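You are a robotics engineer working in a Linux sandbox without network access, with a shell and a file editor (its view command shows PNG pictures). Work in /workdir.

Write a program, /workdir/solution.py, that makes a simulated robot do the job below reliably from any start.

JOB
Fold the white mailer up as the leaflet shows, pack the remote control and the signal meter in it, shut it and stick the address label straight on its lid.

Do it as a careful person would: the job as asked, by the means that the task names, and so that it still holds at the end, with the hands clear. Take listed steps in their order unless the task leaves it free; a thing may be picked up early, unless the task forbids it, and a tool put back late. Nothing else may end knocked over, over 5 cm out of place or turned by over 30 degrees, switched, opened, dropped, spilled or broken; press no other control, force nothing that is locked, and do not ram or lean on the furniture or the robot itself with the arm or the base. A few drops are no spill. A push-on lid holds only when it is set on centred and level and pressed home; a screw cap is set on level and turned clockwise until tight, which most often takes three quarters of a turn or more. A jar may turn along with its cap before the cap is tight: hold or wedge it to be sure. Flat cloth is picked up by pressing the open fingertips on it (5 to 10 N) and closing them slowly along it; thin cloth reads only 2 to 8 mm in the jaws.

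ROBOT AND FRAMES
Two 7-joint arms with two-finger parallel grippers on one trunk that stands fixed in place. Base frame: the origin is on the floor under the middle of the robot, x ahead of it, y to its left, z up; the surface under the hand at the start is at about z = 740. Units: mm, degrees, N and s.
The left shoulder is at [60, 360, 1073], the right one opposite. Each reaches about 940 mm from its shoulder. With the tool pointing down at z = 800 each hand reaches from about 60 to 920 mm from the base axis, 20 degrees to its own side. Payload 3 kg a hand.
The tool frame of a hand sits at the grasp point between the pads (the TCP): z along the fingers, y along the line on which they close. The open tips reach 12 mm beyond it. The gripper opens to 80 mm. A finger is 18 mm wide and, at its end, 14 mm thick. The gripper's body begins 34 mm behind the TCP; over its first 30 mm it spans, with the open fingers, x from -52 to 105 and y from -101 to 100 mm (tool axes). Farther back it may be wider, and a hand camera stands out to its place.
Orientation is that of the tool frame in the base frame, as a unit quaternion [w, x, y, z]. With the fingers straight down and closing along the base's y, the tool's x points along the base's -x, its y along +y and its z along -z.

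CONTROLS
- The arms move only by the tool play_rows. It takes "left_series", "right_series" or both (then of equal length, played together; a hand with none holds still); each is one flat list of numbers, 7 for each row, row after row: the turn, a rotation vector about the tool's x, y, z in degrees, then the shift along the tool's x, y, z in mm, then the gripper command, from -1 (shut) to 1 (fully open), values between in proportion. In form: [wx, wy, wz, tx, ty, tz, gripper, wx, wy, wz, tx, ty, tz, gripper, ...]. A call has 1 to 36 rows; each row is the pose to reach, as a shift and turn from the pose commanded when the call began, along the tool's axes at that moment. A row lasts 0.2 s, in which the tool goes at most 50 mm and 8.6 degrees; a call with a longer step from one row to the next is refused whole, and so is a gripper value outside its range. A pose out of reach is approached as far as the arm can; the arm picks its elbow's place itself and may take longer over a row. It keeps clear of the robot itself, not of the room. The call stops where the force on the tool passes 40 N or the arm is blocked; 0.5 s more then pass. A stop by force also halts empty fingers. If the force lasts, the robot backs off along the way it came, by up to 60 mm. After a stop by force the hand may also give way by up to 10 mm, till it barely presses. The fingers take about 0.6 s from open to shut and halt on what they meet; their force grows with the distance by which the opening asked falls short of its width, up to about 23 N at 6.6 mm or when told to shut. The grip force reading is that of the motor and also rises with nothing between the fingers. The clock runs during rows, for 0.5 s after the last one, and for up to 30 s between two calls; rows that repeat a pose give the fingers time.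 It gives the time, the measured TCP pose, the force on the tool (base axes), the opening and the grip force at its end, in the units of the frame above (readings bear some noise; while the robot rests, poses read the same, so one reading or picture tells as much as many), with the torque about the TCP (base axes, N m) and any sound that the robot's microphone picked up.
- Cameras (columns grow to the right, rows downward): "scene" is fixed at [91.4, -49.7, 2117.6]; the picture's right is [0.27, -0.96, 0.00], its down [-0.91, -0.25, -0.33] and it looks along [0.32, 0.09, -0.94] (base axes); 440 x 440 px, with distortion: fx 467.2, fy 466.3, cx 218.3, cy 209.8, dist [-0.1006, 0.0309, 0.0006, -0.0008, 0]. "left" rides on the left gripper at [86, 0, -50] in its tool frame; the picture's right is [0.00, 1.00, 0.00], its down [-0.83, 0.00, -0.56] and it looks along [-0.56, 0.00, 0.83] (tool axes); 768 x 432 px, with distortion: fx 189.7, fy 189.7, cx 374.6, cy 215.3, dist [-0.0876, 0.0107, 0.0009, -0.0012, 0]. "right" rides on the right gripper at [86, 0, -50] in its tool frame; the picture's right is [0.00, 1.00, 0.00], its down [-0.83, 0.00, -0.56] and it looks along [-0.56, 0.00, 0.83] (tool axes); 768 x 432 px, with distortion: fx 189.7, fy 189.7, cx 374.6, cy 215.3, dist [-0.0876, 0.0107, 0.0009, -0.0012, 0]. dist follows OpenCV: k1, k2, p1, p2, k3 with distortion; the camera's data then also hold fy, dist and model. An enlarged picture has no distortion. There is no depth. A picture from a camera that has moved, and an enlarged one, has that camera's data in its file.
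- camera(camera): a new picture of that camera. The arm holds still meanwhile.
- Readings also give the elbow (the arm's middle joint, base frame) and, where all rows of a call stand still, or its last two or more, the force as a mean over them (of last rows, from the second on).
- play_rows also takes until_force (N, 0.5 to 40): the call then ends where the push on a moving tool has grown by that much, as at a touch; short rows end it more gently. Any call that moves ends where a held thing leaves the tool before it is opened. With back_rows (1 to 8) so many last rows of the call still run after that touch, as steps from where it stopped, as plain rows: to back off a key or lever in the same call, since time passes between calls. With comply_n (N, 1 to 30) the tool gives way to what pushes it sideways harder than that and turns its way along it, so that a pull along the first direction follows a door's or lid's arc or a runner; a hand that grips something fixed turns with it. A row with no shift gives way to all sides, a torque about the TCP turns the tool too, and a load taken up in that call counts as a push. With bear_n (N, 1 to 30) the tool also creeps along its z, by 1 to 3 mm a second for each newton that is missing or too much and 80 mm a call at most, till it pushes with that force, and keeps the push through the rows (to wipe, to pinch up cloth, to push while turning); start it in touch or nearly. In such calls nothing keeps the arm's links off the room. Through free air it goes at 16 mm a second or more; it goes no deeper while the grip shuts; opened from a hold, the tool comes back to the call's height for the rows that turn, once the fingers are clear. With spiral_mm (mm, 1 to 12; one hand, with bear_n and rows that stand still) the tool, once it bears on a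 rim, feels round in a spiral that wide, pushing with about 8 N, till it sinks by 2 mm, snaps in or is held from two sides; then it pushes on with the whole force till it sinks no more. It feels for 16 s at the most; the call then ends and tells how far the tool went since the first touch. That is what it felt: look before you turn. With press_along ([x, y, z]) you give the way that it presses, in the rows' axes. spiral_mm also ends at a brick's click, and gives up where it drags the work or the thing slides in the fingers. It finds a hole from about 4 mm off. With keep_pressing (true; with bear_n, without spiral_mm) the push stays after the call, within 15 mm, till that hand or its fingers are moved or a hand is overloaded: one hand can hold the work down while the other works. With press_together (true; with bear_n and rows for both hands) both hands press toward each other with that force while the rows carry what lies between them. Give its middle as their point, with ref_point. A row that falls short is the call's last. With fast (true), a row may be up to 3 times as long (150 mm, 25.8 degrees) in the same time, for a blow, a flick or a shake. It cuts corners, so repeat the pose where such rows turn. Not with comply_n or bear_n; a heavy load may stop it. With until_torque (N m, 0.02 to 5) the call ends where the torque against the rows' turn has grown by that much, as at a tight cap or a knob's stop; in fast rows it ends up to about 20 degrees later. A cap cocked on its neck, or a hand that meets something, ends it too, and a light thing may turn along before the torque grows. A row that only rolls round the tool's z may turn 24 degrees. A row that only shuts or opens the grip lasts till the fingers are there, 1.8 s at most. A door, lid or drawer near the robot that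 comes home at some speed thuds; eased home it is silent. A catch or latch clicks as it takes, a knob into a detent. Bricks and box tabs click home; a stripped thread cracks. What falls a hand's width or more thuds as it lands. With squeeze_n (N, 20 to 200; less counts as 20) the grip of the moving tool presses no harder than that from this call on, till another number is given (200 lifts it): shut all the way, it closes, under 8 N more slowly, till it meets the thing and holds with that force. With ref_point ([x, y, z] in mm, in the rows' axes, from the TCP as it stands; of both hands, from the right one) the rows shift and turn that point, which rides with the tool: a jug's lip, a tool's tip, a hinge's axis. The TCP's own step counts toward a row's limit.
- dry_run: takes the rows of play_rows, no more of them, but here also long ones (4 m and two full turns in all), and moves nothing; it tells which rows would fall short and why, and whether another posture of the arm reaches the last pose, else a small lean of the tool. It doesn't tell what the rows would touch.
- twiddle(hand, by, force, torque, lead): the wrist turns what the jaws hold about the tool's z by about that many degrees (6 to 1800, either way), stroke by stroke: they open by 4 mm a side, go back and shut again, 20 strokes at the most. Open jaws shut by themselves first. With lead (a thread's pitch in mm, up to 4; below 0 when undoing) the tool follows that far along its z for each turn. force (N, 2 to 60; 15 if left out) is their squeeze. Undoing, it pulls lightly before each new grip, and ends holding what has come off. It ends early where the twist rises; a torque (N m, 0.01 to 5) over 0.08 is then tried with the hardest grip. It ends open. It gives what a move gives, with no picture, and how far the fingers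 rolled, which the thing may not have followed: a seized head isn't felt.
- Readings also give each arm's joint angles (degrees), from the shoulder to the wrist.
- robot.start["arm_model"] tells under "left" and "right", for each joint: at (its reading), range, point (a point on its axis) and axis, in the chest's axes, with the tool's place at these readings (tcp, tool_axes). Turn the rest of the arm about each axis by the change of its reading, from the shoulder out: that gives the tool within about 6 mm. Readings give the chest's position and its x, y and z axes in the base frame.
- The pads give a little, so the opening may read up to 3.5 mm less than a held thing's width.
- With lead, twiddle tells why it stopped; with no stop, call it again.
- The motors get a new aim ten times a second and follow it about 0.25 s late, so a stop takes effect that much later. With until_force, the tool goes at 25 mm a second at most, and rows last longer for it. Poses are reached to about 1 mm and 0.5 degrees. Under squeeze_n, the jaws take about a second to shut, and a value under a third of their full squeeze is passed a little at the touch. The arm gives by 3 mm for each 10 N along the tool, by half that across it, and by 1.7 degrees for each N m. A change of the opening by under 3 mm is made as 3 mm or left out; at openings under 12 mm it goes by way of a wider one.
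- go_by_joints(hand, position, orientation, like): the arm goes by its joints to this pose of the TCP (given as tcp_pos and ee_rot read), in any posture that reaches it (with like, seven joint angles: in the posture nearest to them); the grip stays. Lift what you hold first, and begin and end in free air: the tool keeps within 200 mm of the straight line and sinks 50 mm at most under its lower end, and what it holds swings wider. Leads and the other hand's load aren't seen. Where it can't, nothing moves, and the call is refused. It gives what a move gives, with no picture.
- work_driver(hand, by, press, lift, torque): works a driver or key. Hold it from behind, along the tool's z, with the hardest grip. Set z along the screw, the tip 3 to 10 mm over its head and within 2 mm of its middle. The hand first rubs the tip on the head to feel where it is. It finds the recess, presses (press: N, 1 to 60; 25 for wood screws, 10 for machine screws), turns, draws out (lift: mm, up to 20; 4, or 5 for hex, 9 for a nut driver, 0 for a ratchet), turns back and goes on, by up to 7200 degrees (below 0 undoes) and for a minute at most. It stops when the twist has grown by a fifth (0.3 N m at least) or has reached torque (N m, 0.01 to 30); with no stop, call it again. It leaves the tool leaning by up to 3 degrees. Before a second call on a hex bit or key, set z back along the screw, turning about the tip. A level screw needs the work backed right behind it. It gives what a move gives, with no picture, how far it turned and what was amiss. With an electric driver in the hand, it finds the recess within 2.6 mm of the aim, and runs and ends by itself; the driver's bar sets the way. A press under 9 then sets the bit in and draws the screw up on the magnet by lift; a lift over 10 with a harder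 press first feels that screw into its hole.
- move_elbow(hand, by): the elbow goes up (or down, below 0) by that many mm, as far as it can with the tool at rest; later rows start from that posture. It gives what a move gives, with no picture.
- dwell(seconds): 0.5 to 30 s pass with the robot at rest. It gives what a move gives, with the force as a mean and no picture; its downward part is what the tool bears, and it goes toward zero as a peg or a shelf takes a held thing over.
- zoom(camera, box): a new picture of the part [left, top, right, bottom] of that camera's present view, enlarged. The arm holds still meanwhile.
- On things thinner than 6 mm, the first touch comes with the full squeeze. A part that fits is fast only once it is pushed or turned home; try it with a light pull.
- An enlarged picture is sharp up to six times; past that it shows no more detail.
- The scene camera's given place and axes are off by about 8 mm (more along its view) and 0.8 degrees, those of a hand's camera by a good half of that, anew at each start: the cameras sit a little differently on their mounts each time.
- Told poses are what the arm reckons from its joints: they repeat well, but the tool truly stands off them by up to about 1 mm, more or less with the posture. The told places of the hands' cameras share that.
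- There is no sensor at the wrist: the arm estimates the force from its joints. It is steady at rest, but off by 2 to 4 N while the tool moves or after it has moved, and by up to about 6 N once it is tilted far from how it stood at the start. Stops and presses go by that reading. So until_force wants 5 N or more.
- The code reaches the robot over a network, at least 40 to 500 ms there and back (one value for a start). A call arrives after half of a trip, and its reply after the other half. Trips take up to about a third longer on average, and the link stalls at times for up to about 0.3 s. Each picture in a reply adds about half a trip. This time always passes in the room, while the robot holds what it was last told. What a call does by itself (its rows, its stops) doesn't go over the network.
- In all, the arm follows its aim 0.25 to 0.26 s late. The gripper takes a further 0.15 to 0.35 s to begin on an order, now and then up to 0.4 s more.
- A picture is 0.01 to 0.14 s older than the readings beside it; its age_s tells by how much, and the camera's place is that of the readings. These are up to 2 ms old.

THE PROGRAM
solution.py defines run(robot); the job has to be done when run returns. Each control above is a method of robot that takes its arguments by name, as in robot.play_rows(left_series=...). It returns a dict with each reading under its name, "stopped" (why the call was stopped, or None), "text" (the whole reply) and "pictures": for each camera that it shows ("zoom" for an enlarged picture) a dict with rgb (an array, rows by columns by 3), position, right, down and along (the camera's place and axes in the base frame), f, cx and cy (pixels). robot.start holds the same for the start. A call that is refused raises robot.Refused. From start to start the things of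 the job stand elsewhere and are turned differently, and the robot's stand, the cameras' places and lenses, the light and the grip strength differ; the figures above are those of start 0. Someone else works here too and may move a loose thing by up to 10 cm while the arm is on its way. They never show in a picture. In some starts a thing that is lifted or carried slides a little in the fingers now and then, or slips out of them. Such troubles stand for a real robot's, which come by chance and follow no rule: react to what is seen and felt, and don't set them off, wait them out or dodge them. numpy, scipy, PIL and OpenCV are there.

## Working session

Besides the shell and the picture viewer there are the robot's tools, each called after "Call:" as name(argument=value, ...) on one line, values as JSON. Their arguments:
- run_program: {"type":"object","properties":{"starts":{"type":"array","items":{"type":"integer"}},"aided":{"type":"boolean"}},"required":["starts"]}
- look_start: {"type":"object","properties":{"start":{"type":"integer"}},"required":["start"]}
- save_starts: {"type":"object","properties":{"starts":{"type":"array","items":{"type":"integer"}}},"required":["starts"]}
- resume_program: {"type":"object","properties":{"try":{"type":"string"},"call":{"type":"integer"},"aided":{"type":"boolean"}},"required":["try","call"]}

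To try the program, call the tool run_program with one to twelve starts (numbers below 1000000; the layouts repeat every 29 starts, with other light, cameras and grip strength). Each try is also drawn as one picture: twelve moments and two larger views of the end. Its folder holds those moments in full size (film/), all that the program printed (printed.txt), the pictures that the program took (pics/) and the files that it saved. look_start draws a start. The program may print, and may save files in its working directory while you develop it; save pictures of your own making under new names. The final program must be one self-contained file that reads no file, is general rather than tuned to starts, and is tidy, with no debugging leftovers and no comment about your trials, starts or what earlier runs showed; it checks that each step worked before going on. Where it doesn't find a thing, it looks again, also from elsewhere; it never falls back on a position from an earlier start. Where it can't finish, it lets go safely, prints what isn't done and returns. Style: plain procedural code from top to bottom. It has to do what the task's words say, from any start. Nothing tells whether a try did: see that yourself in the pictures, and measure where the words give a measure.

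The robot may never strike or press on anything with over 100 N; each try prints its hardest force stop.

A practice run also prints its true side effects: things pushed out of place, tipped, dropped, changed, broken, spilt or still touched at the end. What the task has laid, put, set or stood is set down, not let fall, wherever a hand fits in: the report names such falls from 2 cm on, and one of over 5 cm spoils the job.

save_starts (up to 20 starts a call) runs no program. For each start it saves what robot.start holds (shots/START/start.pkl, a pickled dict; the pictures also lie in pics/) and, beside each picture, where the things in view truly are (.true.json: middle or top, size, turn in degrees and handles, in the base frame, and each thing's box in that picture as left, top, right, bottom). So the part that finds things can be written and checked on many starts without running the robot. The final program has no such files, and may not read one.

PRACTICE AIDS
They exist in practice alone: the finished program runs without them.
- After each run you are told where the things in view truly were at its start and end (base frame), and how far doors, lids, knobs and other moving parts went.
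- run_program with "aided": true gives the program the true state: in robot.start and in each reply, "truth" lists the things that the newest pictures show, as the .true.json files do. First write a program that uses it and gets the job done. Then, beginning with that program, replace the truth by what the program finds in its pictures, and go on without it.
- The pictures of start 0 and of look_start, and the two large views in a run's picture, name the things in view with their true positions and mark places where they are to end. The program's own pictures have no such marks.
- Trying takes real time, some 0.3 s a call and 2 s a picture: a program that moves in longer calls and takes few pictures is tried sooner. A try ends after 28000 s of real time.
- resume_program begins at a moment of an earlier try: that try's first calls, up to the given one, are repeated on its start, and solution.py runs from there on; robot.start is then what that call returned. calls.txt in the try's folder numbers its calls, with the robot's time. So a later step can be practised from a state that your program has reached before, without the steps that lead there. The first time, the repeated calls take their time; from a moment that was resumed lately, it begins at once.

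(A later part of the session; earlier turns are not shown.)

```bash
cd /workdir && ls src dev && cat src/a_core.py
```

```text
dev:
L
c1.py
debug.py
e1.py
e10.py
e2.py
e3.py
e4.py
e5.py
e6.py
e7.py
e8.py
e9.py
ed.py
f1.py
f1b.py
f2.py
f2b.py
fake.py
fakeall.sh
k1.py
kin.py
layouts.pkl
lib0.py
m1.py
m2.py
m3.py
m4.py
m5.py
m6.py
m7.py
mont.py
off.py
ortho.py
p1.py
p2.py
t.py
t1.py
t2.py
t3.py
v1.py
v2.py
vis0.py

src:
a_core.py
b_vision.py
c_look.py
d_plan.py
e_fold.py
f_pack.py
g_label.py
h_run.py
"""Fold the white mailer, pack the remote control and the signal meter, shut it and stick the label on.

Lengths are in mm and angles in degrees. The mailer's own frame has its origin on the table under the middle
of the floor panel: u runs to the right, v toward the lid and z up. Azimuths count from u toward v.
"""
import cv2
import numpy as np
from scipy.spatial.transform import Rotation

HANDS = ("left", "right")
SIDE = {"left": -1, "right": 1}
OTHER = {"left": "right", "right": "left"}
TABLE = 740.0
DOWN = np.diag([-1.0, 1.0, -1.0])
TIP = (0, 0, 12)
CAMERA = (86, 0, -50)
SHOULDER = {"left": np.array([60, 360, 1073.0]), "right": np.array([60, -360, 1073.0])}
SQUARE = (0, 0, -90)  # a frame in which u is the robot's right and v is straight ahead
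ITEMS = ("remote", "meter")

arm = {}    # the robot, its last reply, and the pose and opening asked of each hand
world = {}  # what has been measured: places, hinge angles, camera mounts, colours


class Trouble(Exception):
    """A step did not go as planned."""


# ---------------------------------------------------------------- geometry

def turn(axis, degrees):
    return cv2.Rodrigues(np.radians(degrees) * np.array(axis, float))[0]


def spin(degrees):
    return turn((0, 0, 1), degrees)


def unit(degrees):
    return np.array([np.cos(np.radians(degrees)), np.sin(np.radians(degrees))])


def wrap(degrees, period=360):
    return (degrees + period / 2) % period - period / 2


def rectangle(u0, u1, v0, v1):
    return np.array([(u0, v0), (u1, v0), (u1, v1), (u0, v1)], float)


def place(name):
    return np.array([world[name, "x"], world[name, "y"], world[name, "yaw"]])


def set_place(name, where):
    world[name, "x"], world[name, "y"], world[name, "yaw"] = map(float, where)


def laid(outline, where):
    """An outline carried from a thing's own frame to its place on the table."""
    return np.asarray(outline, float) @ spin(where[2])[:2, :2].T + where[:2]


def point(u, v, z, where=None):
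    x, y, yaw = place("box") if where is None else where
    return np.array([x, y, TABLE]) + spin(yaw) @ (u, v, z)


def along_box(vector):
    return np.asarray(vector, float) @ spin(world["box", "yaw"])


def tool(camera, tilt=0, toward=0, where=None):
    """Fingers down with the camera at an azimuth, then the tips swung by tilt toward another azimuth."""
    yaw = world["box", "yaw"] if where is None else where[2]
    return spin(yaw) @ turn((*unit(toward - 90), 0), tilt) @ spin(camera - 180) @ DOWN


def leaning(camera, lean):
    return tool(camera, lean, camera + 180)


def at(u, v, z, axes, opening=0, spot=TIP, where=None):
    """The pose that brings a spot of the tool to a point of the mailer's frame."""
    return point(u, v, z, where) - axes @ np.array(spot, float), axes, opening


def lowest_at(u, v, z, axes, opening=0, across=0):
    """The pose that brings the lowest line of the rounded fingertips to a point."""
    return at(u, v, z + 1.5, axes, opening, (7.5 * np.clip(-20 * axes[2, 0], -1, 1), across, 10.5))


def mirrored(hand, azimuth):
    return azimuth if hand == "right" else 180 - azimuth


# ---------------------------------------------------------------- motion

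def measured(hand):
    w, x, y, z = arm["reply"][hand + "_ee_rot"]
    return np.array(arm["reply"][hand + "_tcp_pos"], float), Rotation.from_quat([x, y, z, w]).as_matrix()


def tip(hand):
    position, axes = measured(hand)
    return along_box(position + axes @ TIP - point(0, 0, 0))


def force(hand):
    return along_box(arm["reply"][hand + "_wrist_force"])


def width(hand):
    return arm["reply"][hand + "_width"]


def off_shoulder(hand, position, axes):
    """A position moved away from the shoulder, where the elbow cannot bend far enough for an upright hand."""
    wrist = position - 210 * axes[:, 2] - SHOULDER[hand]
    distance = np.linalg.norm(wrist[:2])
    short = 88 + np.sqrt(max(0, 210 ** 2 - wrist[2] ** 2)) - distance
    return position + np.append(wrist[:2] / distance, 0) * max(0, short) * (axes[2, 2] < -0.9)


def rows_along(hand, way, mm, degrees):
    position, axes, _ = arm[hand]
    rows = []
    for goal, goal_axes, opening in way:
        swing = Rotation.from_matrix(axes.T @ goal_axes).as_rotvec(degrees=True)
        count = int(max(1, np.ceil(np.linalg.norm(goal - position) / mm), np.ceil(np.linalg.norm(swing) / degrees)))
        for part in np.arange(1, count + 1) / count:
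            turned = axes @ turn(swing, part)
            rows.append((off_shoulder(hand, position + (goal - position) * part, turned), turned, opening))
        position, axes = goal, goal_axes
    return rows


def move(ways, mm=40, degrees=8, slack=12, **options):
    """Play one list of poses (position, axes, opening) for each hand, at most mm and degrees a row."""
    rows = {hand: rows_along(hand, way, mm, degrees) for hand, way in ways.items()}
    count, arm["busy"] = max(map(len, rows.values())), next(iter(ways))
    for first in range(0, count, 36):
        batch = {hand: [mine[min(k, len(mine) - 1)] for k in range(first, min(first + 36, count))]
                 for hand, mine in rows.items()}
        series = {}
        for hand, mine in batch.items():
            start, start_axes, _ = arm[hand]
            series[hand + "_series"] = [float(number) for position, axes, opening in mine for number in (
                *Rotation.from_matrix(start_axes.T @ axes).as_rotvec(degrees=True),
                *((position - start) @ start_axes), np.clip(opening / 40 - 1, -1, 1))]
        reply = arm["reply"] = arm["robot"].play_rows(**series, **options)
        arm["clicks"] += "click" in str(reply.get("heard"))
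        stop = reply["stopped"]
        for hand, mine in batch.items():
            astray = stop or "bear_n" in options or f"{hand} hand out of reach" in reply["text"]
            arm[hand] = (*measured(hand), mine[-1][2]) if astray else mine[-1]
        if stop and ("left the tool" in stop or "until_force" in options):
            return False
        if stop:
            raise Trouble("a move was stopped: " + stop)
        for hand in batch:
            if np.linalg.norm(measured(hand)[0] - arm[hand][0]) > slack:
                raise Trouble(f"the {hand} hand fell short of its aim")
    return True


def go(hand, *way, **options):
    return move({hand: way}, **options)


def shifted(hand, by=(0, 0, 0), opening=None):
    position, axes, asked = arm[hand]
    return position + by, axes, asked if opening is None else opening


def jaws(hand, opening, rows=4, **options):
    go(hand, *[shifted(hand, opening=opening)] * rows, **options)
    return width(hand)


def wait(seconds):
    arm["reply"] = arm["robot"].dwell(seconds=seconds)


def edge_on(ways, newtons):
    """Go slowly from pose to pose till the push on the hands has grown by some newtons. Tells at which pose."""
    free = {hand: force(hand) for hand in ways}
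    for step, poses in enumerate(zip(*ways.values())):
        move({hand: [pose] for hand, pose in zip(ways, poses)}, mm=2.5, slack=25)
        if np.mean([np.linalg.norm(force(hand) - free[hand]) for hand in ways]) > newtons:
            break
    return step


def feel_table(poses):
    """Set fingertips gently on the table, where their poses would just touch it. Tells how high each one met it."""
    def raised(heights):
        return {hand: [(position + (0, 0, heights[hand]), *rest)] for hand, (position, *rest) in poses.items()}

    for z, mm in ((40, 30), (6, 11)):
        move(raised(dict.fromkeys(poses, z)), mm=mm)
    move(raised(dict.fromkeys(poses, -1)), mm=1.2, until_force=30)
    met = {hand: measured(hand)[0][2] - pose[0][2] for hand, pose in poses.items()}
    if max(met.values()) > 2.1:
        raise Trouble("a finger came down on something")
    move(raised({hand: z + 3 for hand, z in met.items()}))
    return met


def bear(hand, newtons, by=(0, 0, 0), rows=6):
    """Press straight down and keep the push while the other hand works."""
    down = [float(number) for number in -arm[hand][1][2]]
    go(hand, *[shifted(hand, by)] * rows, bear_n=newtons, keep_pressing=True, press_along=down)


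def lift_off(hand, by=20):
    pose = shifted(hand, (0, 0, by))
    go(hand, pose, pose, mm=15, slack=99)
    arm[hand] = (*measured(hand), pose[2])


def natural_joints(hand, position, axes):
    bearing = SIDE[hand] * np.degrees(np.arctan2(*(position - SHOULDER[hand])[1::-1]))
    camera = wrap(SIDE[hand] * np.degrees(np.arctan2(axes[1, 0], axes[0, 0])) + 90) + 90
    return [bearing, -10, 0, 145, 0, 40, bearing - camera]


def travel(hand, pose, joints=None):
    """Go through free air by the joints, into the given posture or one with the elbow up."""
    position, axes = off_shoulder(hand, *pose[:2]), pose[1]
    x, y, z, w = Rotation.from_matrix(axes).as_quat()
    like = natural_joints(hand, position, axes) if joints is None else joints
    arm["reply"] = arm["robot"].go_by_joints(
        hand=hand, position=position.tolist(), orientation=[float(w), float(x), float(y), float(z)],
        like=[float(angle) for angle in like])
    if arm["reply"]["stopped"]:
        arm[hand] = (*measured(hand), arm[hand][2])
        raise Trouble("a move was stopped: " + arm["reply"]["stopped"])
    arm[hand] = (position, axes, arm[hand][2])
```

```bash
cd /workdir && cat src/c_look.py src/d_plan.py
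```

```text
# ---------------------------------------------------------------- looking

def rise(height=200):
    """Take both hands straight up to a height above the table."""
    ways = {hand: [shifted(hand, (0, 0, TABLE + height - arm[hand][0][2]))]
            for hand in HANDS if arm[hand][0][2] < TABLE + height - 5}
    if ways:
        move(ways, slack=60)


def watching(hand, x, y, z=330, camera=270, tilt=15):
    """The pose that holds a hand's camera over a point of the table."""
    return at(-y, x, z, tool(mirrored(hand, camera), tilt, 270, SQUARE), 80, CAMERA, SQUARE)


def aside(hand):
    return watching(hand, 440, -SIDE[hand] * 340)


def bring_hands(poses, postures=None):
    """Take both hands through free air to two poses, the one whose way is clearer first."""
    rise()
    room = {hand: np.linalg.norm(poses[hand][0][:2] - arm[OTHER[hand]][0][:2]) for hand in HANDS}
    first, second = sorted(HANDS, key=room.get, reverse=True)
    postures = postures or {}
    try:
        travel(first, poses[first], postures.get(first))
    except arm["robot"].Refused:
        travel(second, aside(second))
        travel(first, poses[first], postures.get(first))
    travel(second, poses[second], postures.get(second))
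    move({hand: [poses[hand]] * 3 for hand in HANDS})


def overhead(camera=270, tilt=15, apart=135, ahead=-35, z=330):
    """Poses that hold the two cameras left and right above the middle of the mailer."""
    points = corners(plates("box"))
    x, y, _ = (points.min(axis=0) + points.max(axis=0)) / 2
    return {hand: watching(hand, x + ahead, y - SIDE[hand] * apart, z, camera, tilt) for hand in HANDS}


def look(**hinges):
    """Measure the mailer from above. Hinges that may stand anywhere are given with the angles to try."""
    bring_hands(overhead())
    hinges = {name.replace("_", " "): angles for name, angles in hinges.items()}
    spread = {name: 20 if name in hinges else 3 for name in PANELS if name in hinges or name not in world["fast"]}
    before = dict(world)
    for attempt in range(3):
        if attempt:
            world.update(before)
            bring_hands(overhead(z=280 + 70 * attempt))
            views = [wide_view(hand) for hand in HANDS]
            if world["back"] < 30:
                find(views, "box", place("box") if attempt == 1 else None)
            else:
                hinge, angles = next(iter(hinges.items()), ("lid", [world["lid"]]))
                find_folded(views, 170 * attempt, np.arange(-60, 61, 10), hinge, angles[::3])
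                find_folded(views, 40, np.arange(-12, 13, 3), hinge, angles[::2])
            bring_hands(overhead())
        views = [close_view(hand, "box") for hand in HANDS]
        search(views, {**hinges, **round_about(6, 2)})
        fit_edges(views, "box", loose("box", 20, 10), (12, 6))
        search(views, hinges)
        tally = fit_edges(views, "box", {**loose("box", 10, 5), **spread}, (6, 4, 2.5, 1.5, 1.5))
        world.update({name: min(world[name], 90.0) for name in PANELS if name.endswith(("ear", "lid"))})
        if share(tally) > 0.55:
            return tally
    raise Trouble("the mailer was not found")


def calibrate():
    """Find how the hand cameras sit on their mounts, from pictures of the flat blank taken from three sides."""
    mounts = {(hand, k): 4 if k < 3 else 0.5 for hand in HANDS for k in range(6)}
    for _ in range(3):
        views = []
        for poses in (overhead(z=270), overhead(0, 0, 250, 0, 260), overhead(90, 0, 130, 130, 290),
                      overhead(0, 0, 220, 60, 330), overhead()):
            move({hand: [pose] for hand, pose in poses.items()})
            views += [close_view(hand, "box") for hand in HANDS]
        world.update(dict.fromkeys(mounts, 0.0))
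        fit_edges(views, "box", {**loose("box", 30, 10), **mounts}, (20, 14, 10, 6, 4, 2.5, 1.5))
        if min(share(fit_edges([view], "box", loose("box", 0.01, 0.01), (2,))) for view in views) > 0.6:
            return
        world.update(dict.fromkeys(mounts, 0.0))
        find([wide_view(hand) for hand in HANDS], "box")
    raise Trouble("the flat mailer could not be measured")


def survey():
    """Find the table and everything on it."""
    views, names = [], ("box", "leaflet", "label", *ITEMS)
    for x, apart, z in ((440, 200, 400), (540, 330, 370), (360, 140, 450)):
        move({hand: [watching(hand, x, 30 - SIDE[hand] * apart, z)] for hand in HANDS})
        views += [wide_view(hand) for hand in HANDS]
        find_table(views)
        if all(find(views, name) for name in names):
            break
    else:
        raise Trouble("not all of the things were found")
    calibrate()
    find_table(views)
    for name in names[1:]:
        find(views, name, place(name))


def relocate(hand, name):
    """Measure a loose thing from where the hand is. Tells how far it lay from where it was last seen."""
    before = place(name)
    view = wide_view(hand)
    if not find([view], name, before):
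        return np.inf
    fit_edges([close_view(hand, name)], name, loose(name, 10, 8))
    return np.linalg.norm(place(name)[:2] - before[:2]) + abs(wrap(place(name)[2] - before[2], 180))


# ---------------------------------------------------------------- room to work

# The room that the card and the hands take in each stage: rectangles of the mailer's frame and their lowest height.
SIDES = (rectangle(-222, 222, -55, 55), 0)
FLAT = [SIDES, (rectangle(-140, 140, -60, 200), 0), (rectangle(-80, 80, 200, 265), 0)]
ROLLING = [SIDES, (rectangle(-100, 100, 0, 180), 45), (rectangle(0, 256, -45, -15), 0),
           (rectangle(0, 343, -63, 23), 46), (rectangle(-200, 255, -160, 80), 57)]
ZONES = {
    "front": FLAT + [(rectangle(-140, 140, -140, 0), 0), (rectangle(-160, 160, -230, 230), 25)],
    "flaps": FLAT + [(rectangle(-175, 175, 155, 185), 0), (rectangle(0, 110, 180, 372), 31),
                     (rectangle(-260, 260, 60, 222), 46)],
    "ears": [SIDES, (rectangle(-140, 140, -60, 212), 0), (rectangle(-80, 80, 212, 236), 40),
             (rectangle(-286, 286, -104, 104), 48), (rectangle(-245, 245, -195, 195), 70)],
    "right": ROLLING,
    "left": [(outline * (-1, 1), z) for outline, z in ROLLING],
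    "lid": [(rectangle(-115, 115, -200, 300), 5), (rectangle(-130, 130, -270, 360), 70)],
}
# How near to the robot the mailer may lie in each stage, for the sake of the elbows.
NEAREST = {"front": 380, "flaps": 312, "ears": 420, "right": 400, "left": 400, "lid": 400}

CORNERS = np.array([(1, -1), (1, 1), (-1, 1), (-1, -1)])

# Points on the body of a hand, its camera and its wrist, in the tool's frame.
HAND = np.array([(x, y, z) for x in (-31, 31) for y in range(-102, 103, 17) for z in (-34, -100)]
                + [(x, y, -160) for x in (-45, 45) for y in (-45, 45)]
                + [(-52, 17, -46), (-52, -17, -46), (68, 0, -57), (86, 12, -45), (86, -12, -45), (105, 0, -68)], float)


def heights(names, margin=10):
    """How high some things stand over each cell of the map, with a margin round them."""
    top = np.full(GRID.shape[:2], -1.0)
    for name in names:
        if name == "box":
            for panel, plate in plates("box").items():
                points = corners({panel: plate})
                hull = cv2.convexHull(np.float32(points[:, :2]))[:, 0]
                top = np.maximum(top, np.where(covered([hull], (0, 0, 0), 6), points[:, 2].max() - TABLE + 1, -1))
            continue
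        height = SIZES[name][3] + 5
        if name == "leaflet":
            height = np.clip(((GRID - place(name)[:2]) @ unit(world[name, "yaw"] + 90) + margin) * 1.4, 3, 275)
        top = np.maximum(top, np.where(covered([footprint(name)], place(name), margin), height, -1))
    return top


def under(image, points):
    """The values of a map under points (x, y)."""
    column, row = np.moveaxis(np.round(cells(points)).astype(int), -1, 0)
    return image[np.clip(row, 0, image.shape[0] - 1), np.clip(column, 0, image.shape[1] - 1)]


def hand_points(axes, opening):
    """Points on a hand and its fingertips, from the TCP, along the base's axes."""
    fingers = [(x, y * (opening / 2 + 13), 12) for x in (-9, 9) for y in (-1, 1)]
    return np.vstack([HAND, fingers]) @ axes.T


def collides(top, pose):
    points = pose[0] + hand_points(*pose[1:])
    return np.any(under(top, points) > points[:, 2] - TABLE)


def within_reach(hand, pose):
    distance = np.linalg.norm((pose[0] - SHOULDER[hand])[:2])
    return 305 < distance < 820 and -195 < natural_joints(hand, *pose[:2])[6] < 105


def wrist_roll(hand, pose):
    """How far the last joint has to turn from where the hand is to a pose."""
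    return abs(natural_joints(hand, *pose[:2])[6] - natural_joints(hand, *arm[hand][:2])[6])


def filled(zone):
    """Points (u, v, z) that fill a zone."""
    blocks = []
    for outline, z in zone:
        (u0, v0), (u1, v1) = outline.min(axis=0), outline.max(axis=0)
        grid = np.meshgrid(np.linspace(u0, u1, int((u1 - u0) / 25) + 2), np.linspace(v0, v1, int((v1 - v0) / 25) + 2), [z])
        blocks.append(np.stack(grid, -1).reshape(-1, 3))
    return np.vstack(blocks)


def loose_items():
    return [name for name in ITEMS if name not in world["packed"]]


def spread_over(outline, places):
    """An outline laid at each of many places."""
    places = np.array(places)
    cosine, sine = unit(places[:, 2])[..., None]
    u, v = outline[:, :2].T
    return places[:, None, :2] + np.stack([cosine * u - sine * v, sine * u + cosine * v], -1)


def crowding(stage, places, margin):
    """A cost for each of some places: what would be in the way there in a stage, or how it is too near the robot."""
    points = filled(ZONES[stage])
    spots = spread_over(points, places)
    depths = [np.maximum(0, (under(heights(names, margin), spots) - points[:, 2]).max(axis=1))
              for names in (("label", "leaflet"), *zip(loose_items()))]
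    nearest = max(world["edge"] + (110 if stage == "lid" else 62), NEAREST[stage] - 6) + margin
    cost = 15 * depths[0] + sum(20 * (depth > 0) for depth in depths[1:]) + 25 * np.maximum(0, nearest - places[:, 0])
    before_feeder = np.linalg.norm(places[:, :2] - laid((0, -140), place("label")), axis=1)
    return cost + 3 * np.maximum(0, 190 - before_feeder) * (stage == "lid")


def work_place(stage, start, facing):
    """A place for a stage with the mailer turned about as facing, fit for later stages if may be; or the start."""
    grid = np.meshgrid(np.arange(310, 640, 8), np.arange(-160, 260, 8), facing + np.array([-10, 0, 10]))
    places = np.vstack([np.stack(grid, -1).reshape(-1, 3), start])
    cost = (3 * abs(wrap(places[:, 2] - facing)) + 0.25 * abs(places[:, 0] - 450) + 0.003 * (places[:, 1] - 20) ** 2
            + 0.05 * np.linalg.norm(places[:, :2] - start[:2], axis=1))
    cost[:-1] += crowding(stage, places[:-1], 12) + 60
    cost[-1] += crowding(stage, places[-1:], 5)[0] + 100 * max(0, abs(wrap(start[2] - facing)) - 13)
    if np.argmin(cost) == len(cost) - 1:
        return start
    later = list(ZONES)[list(ZONES).index(stage) + 1:-1]
    suits = np.cumprod([crowding(name, places[:-1], 12) <= 40 for name in later], axis=0)
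    return places[np.argmin(cost[:-1] - 25 * np.sum(suits, axis=0))]


def between(start, goal, about=(0, 0)):
    """Places at small steps from one to another, with a point of the mailer going in a straight line."""
    first, last = laid(about, start), laid(about, goal)
    count = int(max(np.linalg.norm(last - first) / 12, abs(goal[2] - start[2]) / 3)) + 1
    yaws = np.linspace(start[2], goal[2], count + 1)[1:]
    middles = np.linspace(first, last, count + 1)[1:]
    return [np.array([*(middle - np.array(about) @ np.array([unit(yaw), unit(yaw + 90)])), yaw])
            for middle, yaw in zip(middles, yaws)]


def stances():
    """For each hand and each side for its camera, the cells of the map on which its shut fingers can stand."""
    top, found = heights(("label", "leaflet"), 14), {}
    for hand in HANDS:
        distance = np.linalg.norm(GRID - SHOULDER[hand][:2], axis=-1)
        for camera in (270, 315, 0, 240, 45):
            free = (distance > 278) & (distance < 820) & (GRID[..., 0] > 230)
            for x, y, z in hand_points(tool(mirrored(hand, camera), where=SQUARE), 0):
                free &= np.roll(top, (-round(x / CELL), -round(y / CELL)), (0, 1)) <= z + 12
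            found[hand, camera] = free
    return found


def strokes(path, stands):
    """Split a path into stretches, each made with the fingers in two opposite corners: (grips, places) each."""
    spots = spread_over(CORNERS * (154, 68), path)
    found, first = [], 0
    while first < len(path) - 1:
        options = []
        for right, left in zip(range(4), (2, 3, 0, 1)):
            apart = spots[first:, left, 1] - spots[first:, right, 1]
            grips, length = {}, len(path)
            for hand, corner in (("right", right), ("left", left)):
                runs = {camera: np.append(under(free, spots[first:, corner]) & (apart > -20), False).argmin()
                        for (owner, camera), free in stands.items() if owner == hand}
                camera = max(runs, key=runs.get)
                grips[hand] = (CORNERS[corner], tool(mirrored(hand, camera), where=SQUARE))
                length = min(length, runs[camera])
            options.append((length, apart[:length + 1].min(), grips))
        length, _, grips = max(options, key=lambda option: option[:2])
        if length < 2:
            return None
        found.append((grips, path[first:first + length]))
        first += length - 1
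    return found


def plan_slide(start, goal):
    """Strokes that take the flat blank clear of things: slide it to a free spot, turn it there, slide it on."""
    middle = (0, 45)
    outline = np.vstack([rim(panel, 14)[0] for panel in BLANK if np.ptp(panel, axis=0).min() > 14])
    gaps = [cv2.distanceTransform(np.uint8(~covered([footprint(name)], place(name))), cv2.DIST_L2, 5) * CELL
            for name in ("label", "leaflet", *loose_items())]
    gaps[1] = np.minimum(gaps[1], np.maximum(GRID[..., 0] - 180, 0))
    short, paths = wrap(goal[2] - start[2]), []
    for swing in (short, short - np.sign(short) * 360)[:1 + (abs(short) > 120)]:
        end = np.array([*goal[:2], start[2] + swing])
        paths.append([start] + between(start, end, middle))
        for x in np.arange(max(world["edge"] + 110, 380), world["leaflet", "x"] - 180, 25):
            for y in range(-100, 230, 30):
                first, second = (np.array([*((x, y) - laid(middle, (0, 0, yaw))), yaw]) for yaw in (start[2], end[2]))
                paths.append([start] + between(start, first) + between(first, second, middle) + between(second, end))
    best, stands = (np.inf, None), stances()
    for path in paths:
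        spots = spread_over(outline, path[1:])
        room = [under(gap, spots).min(axis=1) for gap in gaps]
        cost = (len(path) + sum(np.sum(np.maximum(0, 16 - gap) ** 2) / 8 for gap in room[:2])
                + sum(25 * (gap.min() < 10) for gap in room[2:]))
        if cost < best[0] and (plan := strokes(path, stands)):
            best = min(best, (cost + 10 * len(plan), plan), key=lambda option: option[0])
    if best[1] is None:
        raise Trouble("the blank cannot be taken hold of")
    return best[1]


def room_taken(stage, where, path):
    """The cells that have to be free of loose things for a stage and for the way to it."""
    taken = covered([outline for outline, z in ZONES[stage] if z < 25], where, 4)
    fingers = [rectangle(139, 174, 52, 88) * corner for corner in CORNERS if world["front"] < 60]
    for step in path:
        taken |= covered(plan_view() + fingers, step, 6)
    return taken
```

```bash
cd /workdir && cat src/e_fold.py src/h_run.py
```

```text
# ---------------------------------------------------------------- sliding the mailer about

def in_corner(where, corner, axes, gap, z):
    """Shut fingers in a corner between an ear and a side wall of the flat blank."""
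    half = abs(spin(where[2]).T @ axes)[:2, :2] @ (9, 13)
    return at(*corner * (half + (140.2, 53.8) + gap), z, axes, 0, where=where)


def slide_blank(grips, path):
    """Carry the blank along between fingers that stand in two opposite corners, just clear of the table."""
    def both(places, *spots):
        return {hand: [in_corner(where, *grip, gap, table[hand] + z) for where in places for gap, z in spots]
                for hand, grip in grips.items()}

    bring_hands({hand: in_corner(path[0], *grip, 5, 170) for hand, grip in grips.items()})
    table = feel_table({hand: in_corner(path[0], *grip, 5, 0) for hand, grip in grips.items()})
    move(both(path[:1], (5, 1.3), (2.2, 1.3)), mm=2.5)
    move(both(path, (2.2, 1.3)), mm=6.5)
    move(both(path[-1:], (2.2, 1.3), (5.5, 1.5), (5.5, 6), (5.5, 60)), mm=20)
    set_place("box", path[-1])


def wall_grip(hand, z=38, opening=0, where=None, u=64):
    """Fingers astride the standing front wall."""
    return at(SIDE[hand] * u, -53, z, tool(mirrored(hand, 0), 18, mirrored(hand, 180), where), opening, where=where)


def pinch_card(hand):
    if jaws(hand, 0, 5) < 1.0:
        raise Trouble("the card was not between the fingers")


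def drag(path):
    """Take the mailer along a path by its front wall."""
    hand = max(HANDS, key=lambda hand: min(
        400 + (hand == "right"), *(np.linalg.norm((wall_grip(hand, where=where, u=100)[0] - SHOULDER[hand])[:2])
                                   for where in path)))
    bring_hands({hand: wall_grip(hand, 170, 26, u=30), OTHER[hand]: aside(OTHER[hand])})
    go(hand, wall_grip(hand, 75, 26, u=30))
    go(hand, wall_grip(hand, 42, 26, u=30), mm=10)
    pinch_card(hand)
    go(hand, *[wall_grip(hand, 42, where=where, u=30) for where in path], mm=15)
    set_place("box", path[-1])
    jaws(hand, 22)
    go(hand, wall_grip(hand, 90, 22, u=30), mm=20)


def make_ready(stage):
    """Bring the mailer to a place with room for a stage, and move loose things out of that room."""
    facing = mirrored(world["front hand"], 0) if stage == "lid" else -90
    for _ in range(9):
        start = place("box")
        goal = work_place(stage, start, facing)
        path, plan = [], None
        if world["front"] < 60 and np.any(goal != start):
            plan = plan_slide(start, goal)
            path = [where for _, places in plan for where in places]
        elif np.any(goal != start):
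            path = between(start, (*goal[:2], start[2] + wrap(goal[2] - start[2])))
        taken = room_taken(stage, goal, path)
        in_the_way = [name for name in loose_items() if np.any(taken & covered([footprint(name)], place(name)))]
        if not in_the_way and not path:
            return
        try:
            if in_the_way:
                park(in_the_way[0], taken)
            elif plan:
                slide_blank(*plan[0])
            else:
                drag(path)
        except (Trouble, arm["robot"].Refused) as trouble:
            recover(trouble)
        look()
    raise Trouble("the mailer could not be brought to a free place")


# ---------------------------------------------------------------- creasing the flat flaps

def on_flap(angle, radius, above):
    """Distance from the crease and height of a point by a flap that stands at an angle."""
    return radius * unit(angle) + above * unit(angle + 90) + (0, 1.5)


def flap_finger(u, v, azimuth, camera, lean=0):
    """Gives the poses that put the outer corner of the leading finger at a distance from a crease and a height."""
    axes = leaning(camera, lean)
    lead = -np.sign(along_box(axes[:, 1])[:2] @ unit(azimuth))

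    def finger(distance, z, opening=0):
        return lowest_at(*(distance * unit(azimuth) + (u, v)), z, axes, opening, lead * (opening / 2 + 13))
    return finger


def hold_down(hand, u, v, axes, against=(0, 0), opening=80, newtons=28):
    """Pin the card to the table with open fingers, leaning against the push that is to come."""
    for z, mm in ((40, 40), (9, 11), (3, 2)):
        go(hand, lowest_at(u, v, z, axes, opening), mm=mm)
    bear(hand, newtons)
    bear(hand, newtons, spin(world["box", "yaw"]) @ np.append((force(hand)[:2] - against) / 3.5, 0), rows=3)


def pry_up(fingers, length, angles):
    """Push on the edges of flaps and take them up by friction, so that they stay a little off the table."""
    def edge(hand, radius, part, sink=0):
        distance, z = on_flap(np.interp(part, (0, 1), (np.clip(angles[hand] - 5, 0, 25), 51)), radius, -0.5)
        return fingers[hand](distance, table[hand] + z - sink)

    def through(*spots):
        return {hand: [edge(hand, *spot) for spot in spots] for hand in fingers}

    table = feel_table({hand: finger(length + 6, 0) for hand, finger in fingers.items()})
    if min(angles.values()) > 13:
        return
    move(through((length + 5, 0), (length + 2, 0)), mm=2.5)
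    radius = length - edge_on(through(*[(length - step, 0, 0.3 + 0.2 * step) for step in range(7)]), 8.5)
    move(through(*[(radius, part) for part in np.linspace(0.06, 1, 13)]), mm=9)
    if min(np.linalg.norm(measured(hand)[0] - arm[hand][0]) for hand in fingers) < 1.5:
        raise Trouble("a flap slipped off the finger")
    move({hand: [edge(hand, length + 6, 1), *[finger(length + 6, table[hand] + z) for z in (0.6 * length, 8, 2)]]
          for hand, finger in fingers.items()}, mm=12)


def sweep_over(fingers, length, angle, radius, seconds=6):
    """Take raised flaps up, fold them far over and keep them there, so that they spring back to upright."""
    def through(*spots):
        return {hand: [finger(*spot) for spot in spots] for hand, finger in fingers.items()}

    path = []
    for now in np.interp(np.linspace(0, 1, 29), (0, 0.6, 1), (12, 90, angle)):
        distance, z = on_flap(now, radius, -1.5)
        if now <= 90:
            distance, z = on_flap(now, length - 3, -1.5) - (0, np.interp(now, (45, 90), (8, length - 3 - radius)))
        path.append((distance, max(z, 2.8), np.clip((now - 40) * 1.2, 0, 80)))
    move(through(*path[:-2]), mm=7)
    edge_on(through(*np.linspace(path[-3], path[-1], 5)[1:]), 15)
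    wait(seconds)
    move(through(*path[-3:-13:-2], (28, radius, 80), (28, 90, 80)), mm=20)


def raise_front_wall():
    hand = "left" if world["box", "y"] < 0 else "right"
    other, sign = OTHER[hand], SIDE[hand]
    finger, holder = flap_finger(sign * 24, -51.5, -90, mirrored(hand, 0), 22), leaning(mirrored(other, 0), 22)
    bring_hands({hand: at(sign * 45, -130, 160, leaning(mirrored(hand, 0), 22)),
                 other: at(-sign * 60, 30, 160, holder, 80)})
    hold_down(other, -sign * 24, 30, holder, (0, 5))
    pry_up({hand: finger}, 59, {hand: world["front"]})
    lift_off(other)
    hold_down(other, -sign * 24, 125, holder, (0, 5))
    sweep_over({hand: finger}, 59, 159, 44)
    lift_off(other)
    world["front"] = 88.0


def crease_tuck():
    finger, holder = flap_finger(24, 210.1, 90, 0, 22), leaning(180, 22)
    bring_hands({"left": at(-60, 90, 160, holder, 80), "right": at(60, 270, 160, leaning(0, 22))})
    hold_down("left", -24, 90, holder, (0, -5))
    pry_up({"right": finger}, 52.4, {"right": world["tuck"]})
    sweep_over({"right": finger}, 52.4, 115, 38)
    lift_off("left")
    world["tuck"] = 65.0


def crease_wings():
    """Both wings at once, so that the two pushes balance."""
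    fingers = {hand: flap_finger(SIDE[hand] * 84.5, 170, mirrored(hand, 0), 270) for hand in HANDS}
    bring_hands({hand: finger(80, 160) for hand, finger in fingers.items()})
    pry_up(fingers, 48.5, {hand: world[hand + " wing"] for hand in HANDS})
    sweep_over(fingers, 48.5, 152, 27)
    world["left wing"] = world["right wing"] = 88.0


# ---------------------------------------------------------------- standing the walls up

def raise_back_wall():
    """Carry the lid forward by its wing, keeping it about level, so that the back wall folds over the floor."""
    def wing(wall, lid, opening=0, above=4):
        spot = (51.5, 1.5) + 59 * unit(wall) + 26 * unit(lid) + above * unit(lid + 90)
        return at(84.5, *spot, leaning(270, lid), opening)

    holder, wall, lid = leaning(270, 24), world["back"], world["back"] + world["lid"]
    bring_hands({"left": lowest_at(-150, -10, 150, leaning(270, 10), 80), "right": wing(wall, lid, 36, 160)})
    go("left", lowest_at(-150, -22, 40, holder, 80))
    hold_down("left", -40, -22, holder, (0, -4), newtons=27)
    go("right", wing(wall, lid, 36, 60))
    go("right", wing(wall, lid, 36), mm=14)
    pinch_card("right")
    go("right", *[wing(now, np.interp(now, (0, 30, 70, 147), (0, 14, 8, 10)))
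                  for now in np.linspace(wall + 5, 147, 32)], mm=10)
    edge_on({"right": [wing(now, 10) for now in (150, 153, 156, 159)]}, 15)
    wait(6)
    go("right", *[wing(now, 10) for now in range(140, 89, -10)], mm=12)
    go("right", *[wing(90, 10, 30)] * 3, wing(90, 10, 30, 80))
    lift_off("left", 30)
    go("left", lowest_at(-40, -26, 130, holder, 80))
    world["back"], world["lid"] = 83.0, -77.0


def fold_ears(hand):
    """Swing the two ears on a hand's side far in, while the other hand pins the opposite side down."""
    other, sign = OTHER[hand], SIDE[hand]

    def ear(end, angle, opening=0, z=31):
        wall = world[end] - 90
        axes = leaning(mirrored(hand, -angle), 12) if end == "back" else tool(mirrored(hand, 180 + angle))
        u, v = (92.3, 51.5) + 38 * unit(-angle) - (0, 15 * np.sin(np.radians(wall)))
        return at(sign * u, v if end == "back" else -v, z, axes, opening, (0, 0, 12))

    holder = tool(mirrored(other, 0))
    bring_hands({other: at(-sign * 200, 0, 150, holder, 64), hand: ear("back", 90, 80, 150)})
    hold_down(other, -sign * 180, 0, holder, opening=64, newtons=28)
    for end, least in (("back", 5), ("front", 12)):
        name = f"{hand} {end} ear"
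        if world[name] > 65:
            continue
        start = max(least, world[name])
        go(hand, ear(end, 90, 80, 110), ear(end, start, 80, 110), ear(end, start, 80, 70))
        go(hand, ear(end, start, 80), mm=14)
        pinch_card(hand)
        go(hand, *[ear(end, angle) for angle in np.linspace(start, 148, 20)], mm=12)
        edge_on({hand: [ear(end, angle) for angle in (152, 156, 160)]}, 12)
        wait(8)
        go(hand, *[ear(end, angle) for angle in np.linspace(146, 90, 8)], *[ear(end, 90, 30)] * 3,
           ear(end, 90, 30, 110), mm=20)
        world[name] = 86.0
    lift_off(other)


def roll_side(hand):
    """Stand a side wall up and roll its inner wall over the ears, while the other hand holds the front wall."""
    other, sign = OTHER[hand], SIDE[hand]

    def finger(u, z, opening=0, v=-30, tilt=0, inner=False):
        across = sign * (1 if inner else -1) * np.sign(along_box(tool(270)[:, 1])[0]) * (opening / 2 + 13)
        return at(sign * u, v, z, tool(270, tilt, mirrored(hand, 180)), opening, (0, across, 12))

    def hem(distance, z, opening=0):
        return finger(160 + distance, z, opening)

    over_wall = wall_grip(other, 125, 36)
    elbow_out = np.add(natural_joints(other, *over_wall[:2]), (-105, 28, 100, 15, 0, -30, 0))
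    bring_hands({other: over_wall, hand: finger(226, 160)}, {other: elbow_out})
    go(other, wall_grip(other, 75, 36))
    go(other, wall_grip(other, 38, 36), mm=13)
    pinch_card(other)
    pry_up({hand: hem}, 57, {hand: world[hand + " inner"] + world[hand + " outer"]})
    go(hand, finger(214, 2.8), finger(210, 16), finger(204, 32, 12), finger(184, 61, 12), finger(160, 81, 12), mm=6)
    arc = [(95.8, 1.5) + 100.3 * unit(angle + 22.5) for angle in range(35, 93, 3)]
    go(hand, *[finger(*spot, 12) for spot in arc], *[finger(*arc[-1], 12, tilt=tilt) for tilt in range(0, 36, 5)])
    over = []
    for angle in np.linspace(142, 215, 18):
        sink = np.clip((angle - 142) / 15, 0, 1) * np.array([1.5 * unit(angle)[1], 2.5])
        over.append(finger(*((95.4, 60.5) + 14.8 * unit(angle - 22) - sink), 12, tilt=max(0, 195 - angle), inner=True))
    go(hand, *over, finger(44, 70, 12), mm=4, degrees=5)
    go(hand, *[finger(44, 70, 70)] * 3)
    go(hand, finger(45, 54, 62, -20), finger(51, 40, 40, -10), finger(63, 31, 23, 0), finger(72, 31, 13, 0), mm=6)
    seat_tab(hand)
    go(other, *[wall_grip(other, 38, 30)] * 3, wall_grip(other, 120, 30))
    for part in ("outer", "top", "inner"):
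        world[f"{hand} {part}"] = 90.0


def seat_tab(hand):
    """Hold the inner wall against the ears with one finger and press it down with the palm, till its tab clicks."""
    def astride(z, opening, u, tilt=0):
        return at(SIDE[hand] * u, 0, z, tool(270, tilt, mirrored(hand, 0)), opening)

    go(hand, *[astride(31, 28, 86)] * 3, astride(22.5, 28, 86), mm=4)
    clicks = arm["clicks"]
    for newtons in (24, 29, 32):
        go(hand, *[astride(22.5, 2 * (99 - u), u) for u in (87.5, 89, 90.5, 92)], *[astride(22.5, 0, 92.3)] * 4)
        if not 7.5 < width(hand) < 12:
            raise Trouble("the side wall did not roll over the ears")
        go(hand, *[astride(23, 15, 92.3)] * 3, astride(23, 15, 97), mm=1.5)
        free, z = force(hand)[2], 14
        go(hand, astride(z, 15, 97), mm=1.5)
        for u, tilt in ((97, 1.5), (97, 3), (96, 3), (97.5, 4), (95, 4)):
            z -= np.clip((newtons - force(hand)[2] + free) / 3.5, -2, 3)
            go(hand, *[astride(z, 15, u, tilt)] * 9, mm=1.2, slack=30)
            if arm["clicks"] > clicks and tip(hand)[2] < 16.8:
                break
        go(hand, astride(22.5, 15, 94), mm=4)
        if arm["clicks"] > clicks:
            break
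    go(hand, *[astride(22.5, 40, 92.3)] * 4, astride(90, 40, 92.3))


# ---------------------------------------------------------------- the job

def recover(trouble):
    """Let go of whatever is held without dropping it, and take both hands up."""
    print("Trouble:", trouble)
    try:
        if arm["holding"]:
            hand, where, camera = arm["holding"]
            go(hand, shifted(hand, (0, 0, TABLE + 150 - arm[hand][0][2])), item_grip(where, camera, 135), mm=20)
            set_down(hand, where, camera)
        for hand in (arm["busy"], OTHER[arm["busy"]]):
            if arm[hand][0][2] < TABLE + 195:
                if width(hand) > arm[hand][2] + 2:
                    jaws(hand, width(hand) + (24 if width(hand) < 30 else 6), slack=99)
                lift_off(hand, TABLE + 200 - arm[hand][0][2])
    except (Trouble, arm["robot"].Refused) as more:
        print("Trouble:", more)
    arm["holding"] = None
    for hand in HANDS:
        arm[hand] = (*measured(hand), arm[hand][2])


def achieve(what, step, done, stage=None, **hinges):
    """Do a step and look at the result, up to four times."""
    for _ in range(4):
        if stage:
            make_ready(stage)
        try:
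            step()
        except (Trouble, arm["robot"].Refused) as trouble:
            recover(trouble)
        look(**hinges)
        if done():
            return
    raise Trouble(what + " failed")


def fasten(*hinges):
    """Note hinges that are now held square."""
    world["fast"] = world["fast"] + hinges
    world.update(dict.fromkeys(hinges, 90.0))


def fold_box():
    swings = np.arange(0, 130, 6)
    achieve("raising the front wall", raise_front_wall, lambda: world["front"] > 72, "front", front=swings)
    achieve("creasing the tuck flap", crease_tuck, lambda: world["tuck"] > 45, "flaps", tuck=swings)
    achieve("creasing the wings", crease_wings, lambda: min(world["left wing"], world["right wing"]) > 70, "flaps",
            left_wing=swings, right_wing=swings)
    achieve("raising the back wall", raise_back_wall, lambda: world["back"] > 68, "ears", back=swings, lid=swings - 114)
    for hand in ("right", "left"):
        ears = [hand + " back ear", hand + " front ear"]
        achieve("folding the ears in", lambda: fold_ears(hand), lambda: min(world[ear] for ear in ears) > 65, "ears",
                **dict.fromkeys(ears, swings[:16]))
    for hand in ("right", "left"):
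        parts = [f"{hand} {part}" for part in ("outer", "top", "inner")]
        achieve("rolling a side wall", lambda: roll_side(hand), lambda: world[parts[0]] > 82, hand,
                **dict.fromkeys(parts, swings[:16]))
        fasten("back", hand + " front ear", hand + " back ear", *parts)


def fill_box():
    for name in ITEMS:
        achieve("packing the " + name, lambda: pack(name), lambda: lies_inside(name))
        world["packed"].append(name)


def shut_box():
    """The box is first turned with its front to the hand that is to bring the label."""
    front = world["front hand"] = choose_label_grip(HANDS, False)[0]
    swings = np.arange(-90, 97, 6)
    achieve("swinging the lid up", lambda: swing_lid(front, OTHER[front]), lambda: world["back"] + world["lid"] > 80,
            "lid", lid=swings)
    achieve("shutting the lid", lambda: tuck_in(front, OTHER[front]), lambda: world["back"] + world["lid"] > 174,
            lid=swings, tuck=np.arange(30, 120, 6))
    fasten("lid", "tuck", "left wing", "right wing")


def label_box():
    achieve("laying the label on the lid", lambda: lay_label(world["front hand"]), label_is_on)
    achieve("sticking the label on", lambda: press_label(world["front hand"]), label_is_on)


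def run(robot):
    arm.update(robot=robot, reply=robot.start, clicks=0, holding=None, busy="right")
    arm.update({hand: (*measured(hand), 80) for hand in HANDS})
    world.update({(hand, k): 0.0 for hand in HANDS for k in range(6)}, **dict.fromkeys(PANELS, 0.0))
    world.update(packed=[], fast=("floor",))
    set_place("box", (0, 0, 0))
    parts = [("finding the things", survey), ("folding the mailer", fold_box), ("packing it", fill_box),
             ("shutting it", shut_box), ("labelling it", label_box)]
    while parts:
        try:
            parts[0][1]()
        except (Trouble, robot.Refused) as trouble:
            recover(trouble)
            print("Not done:", ", ".join(name for name, _ in parts))
            return
        parts.pop(0)
    print("The mailer is folded, packed, shut and labelled.")
```

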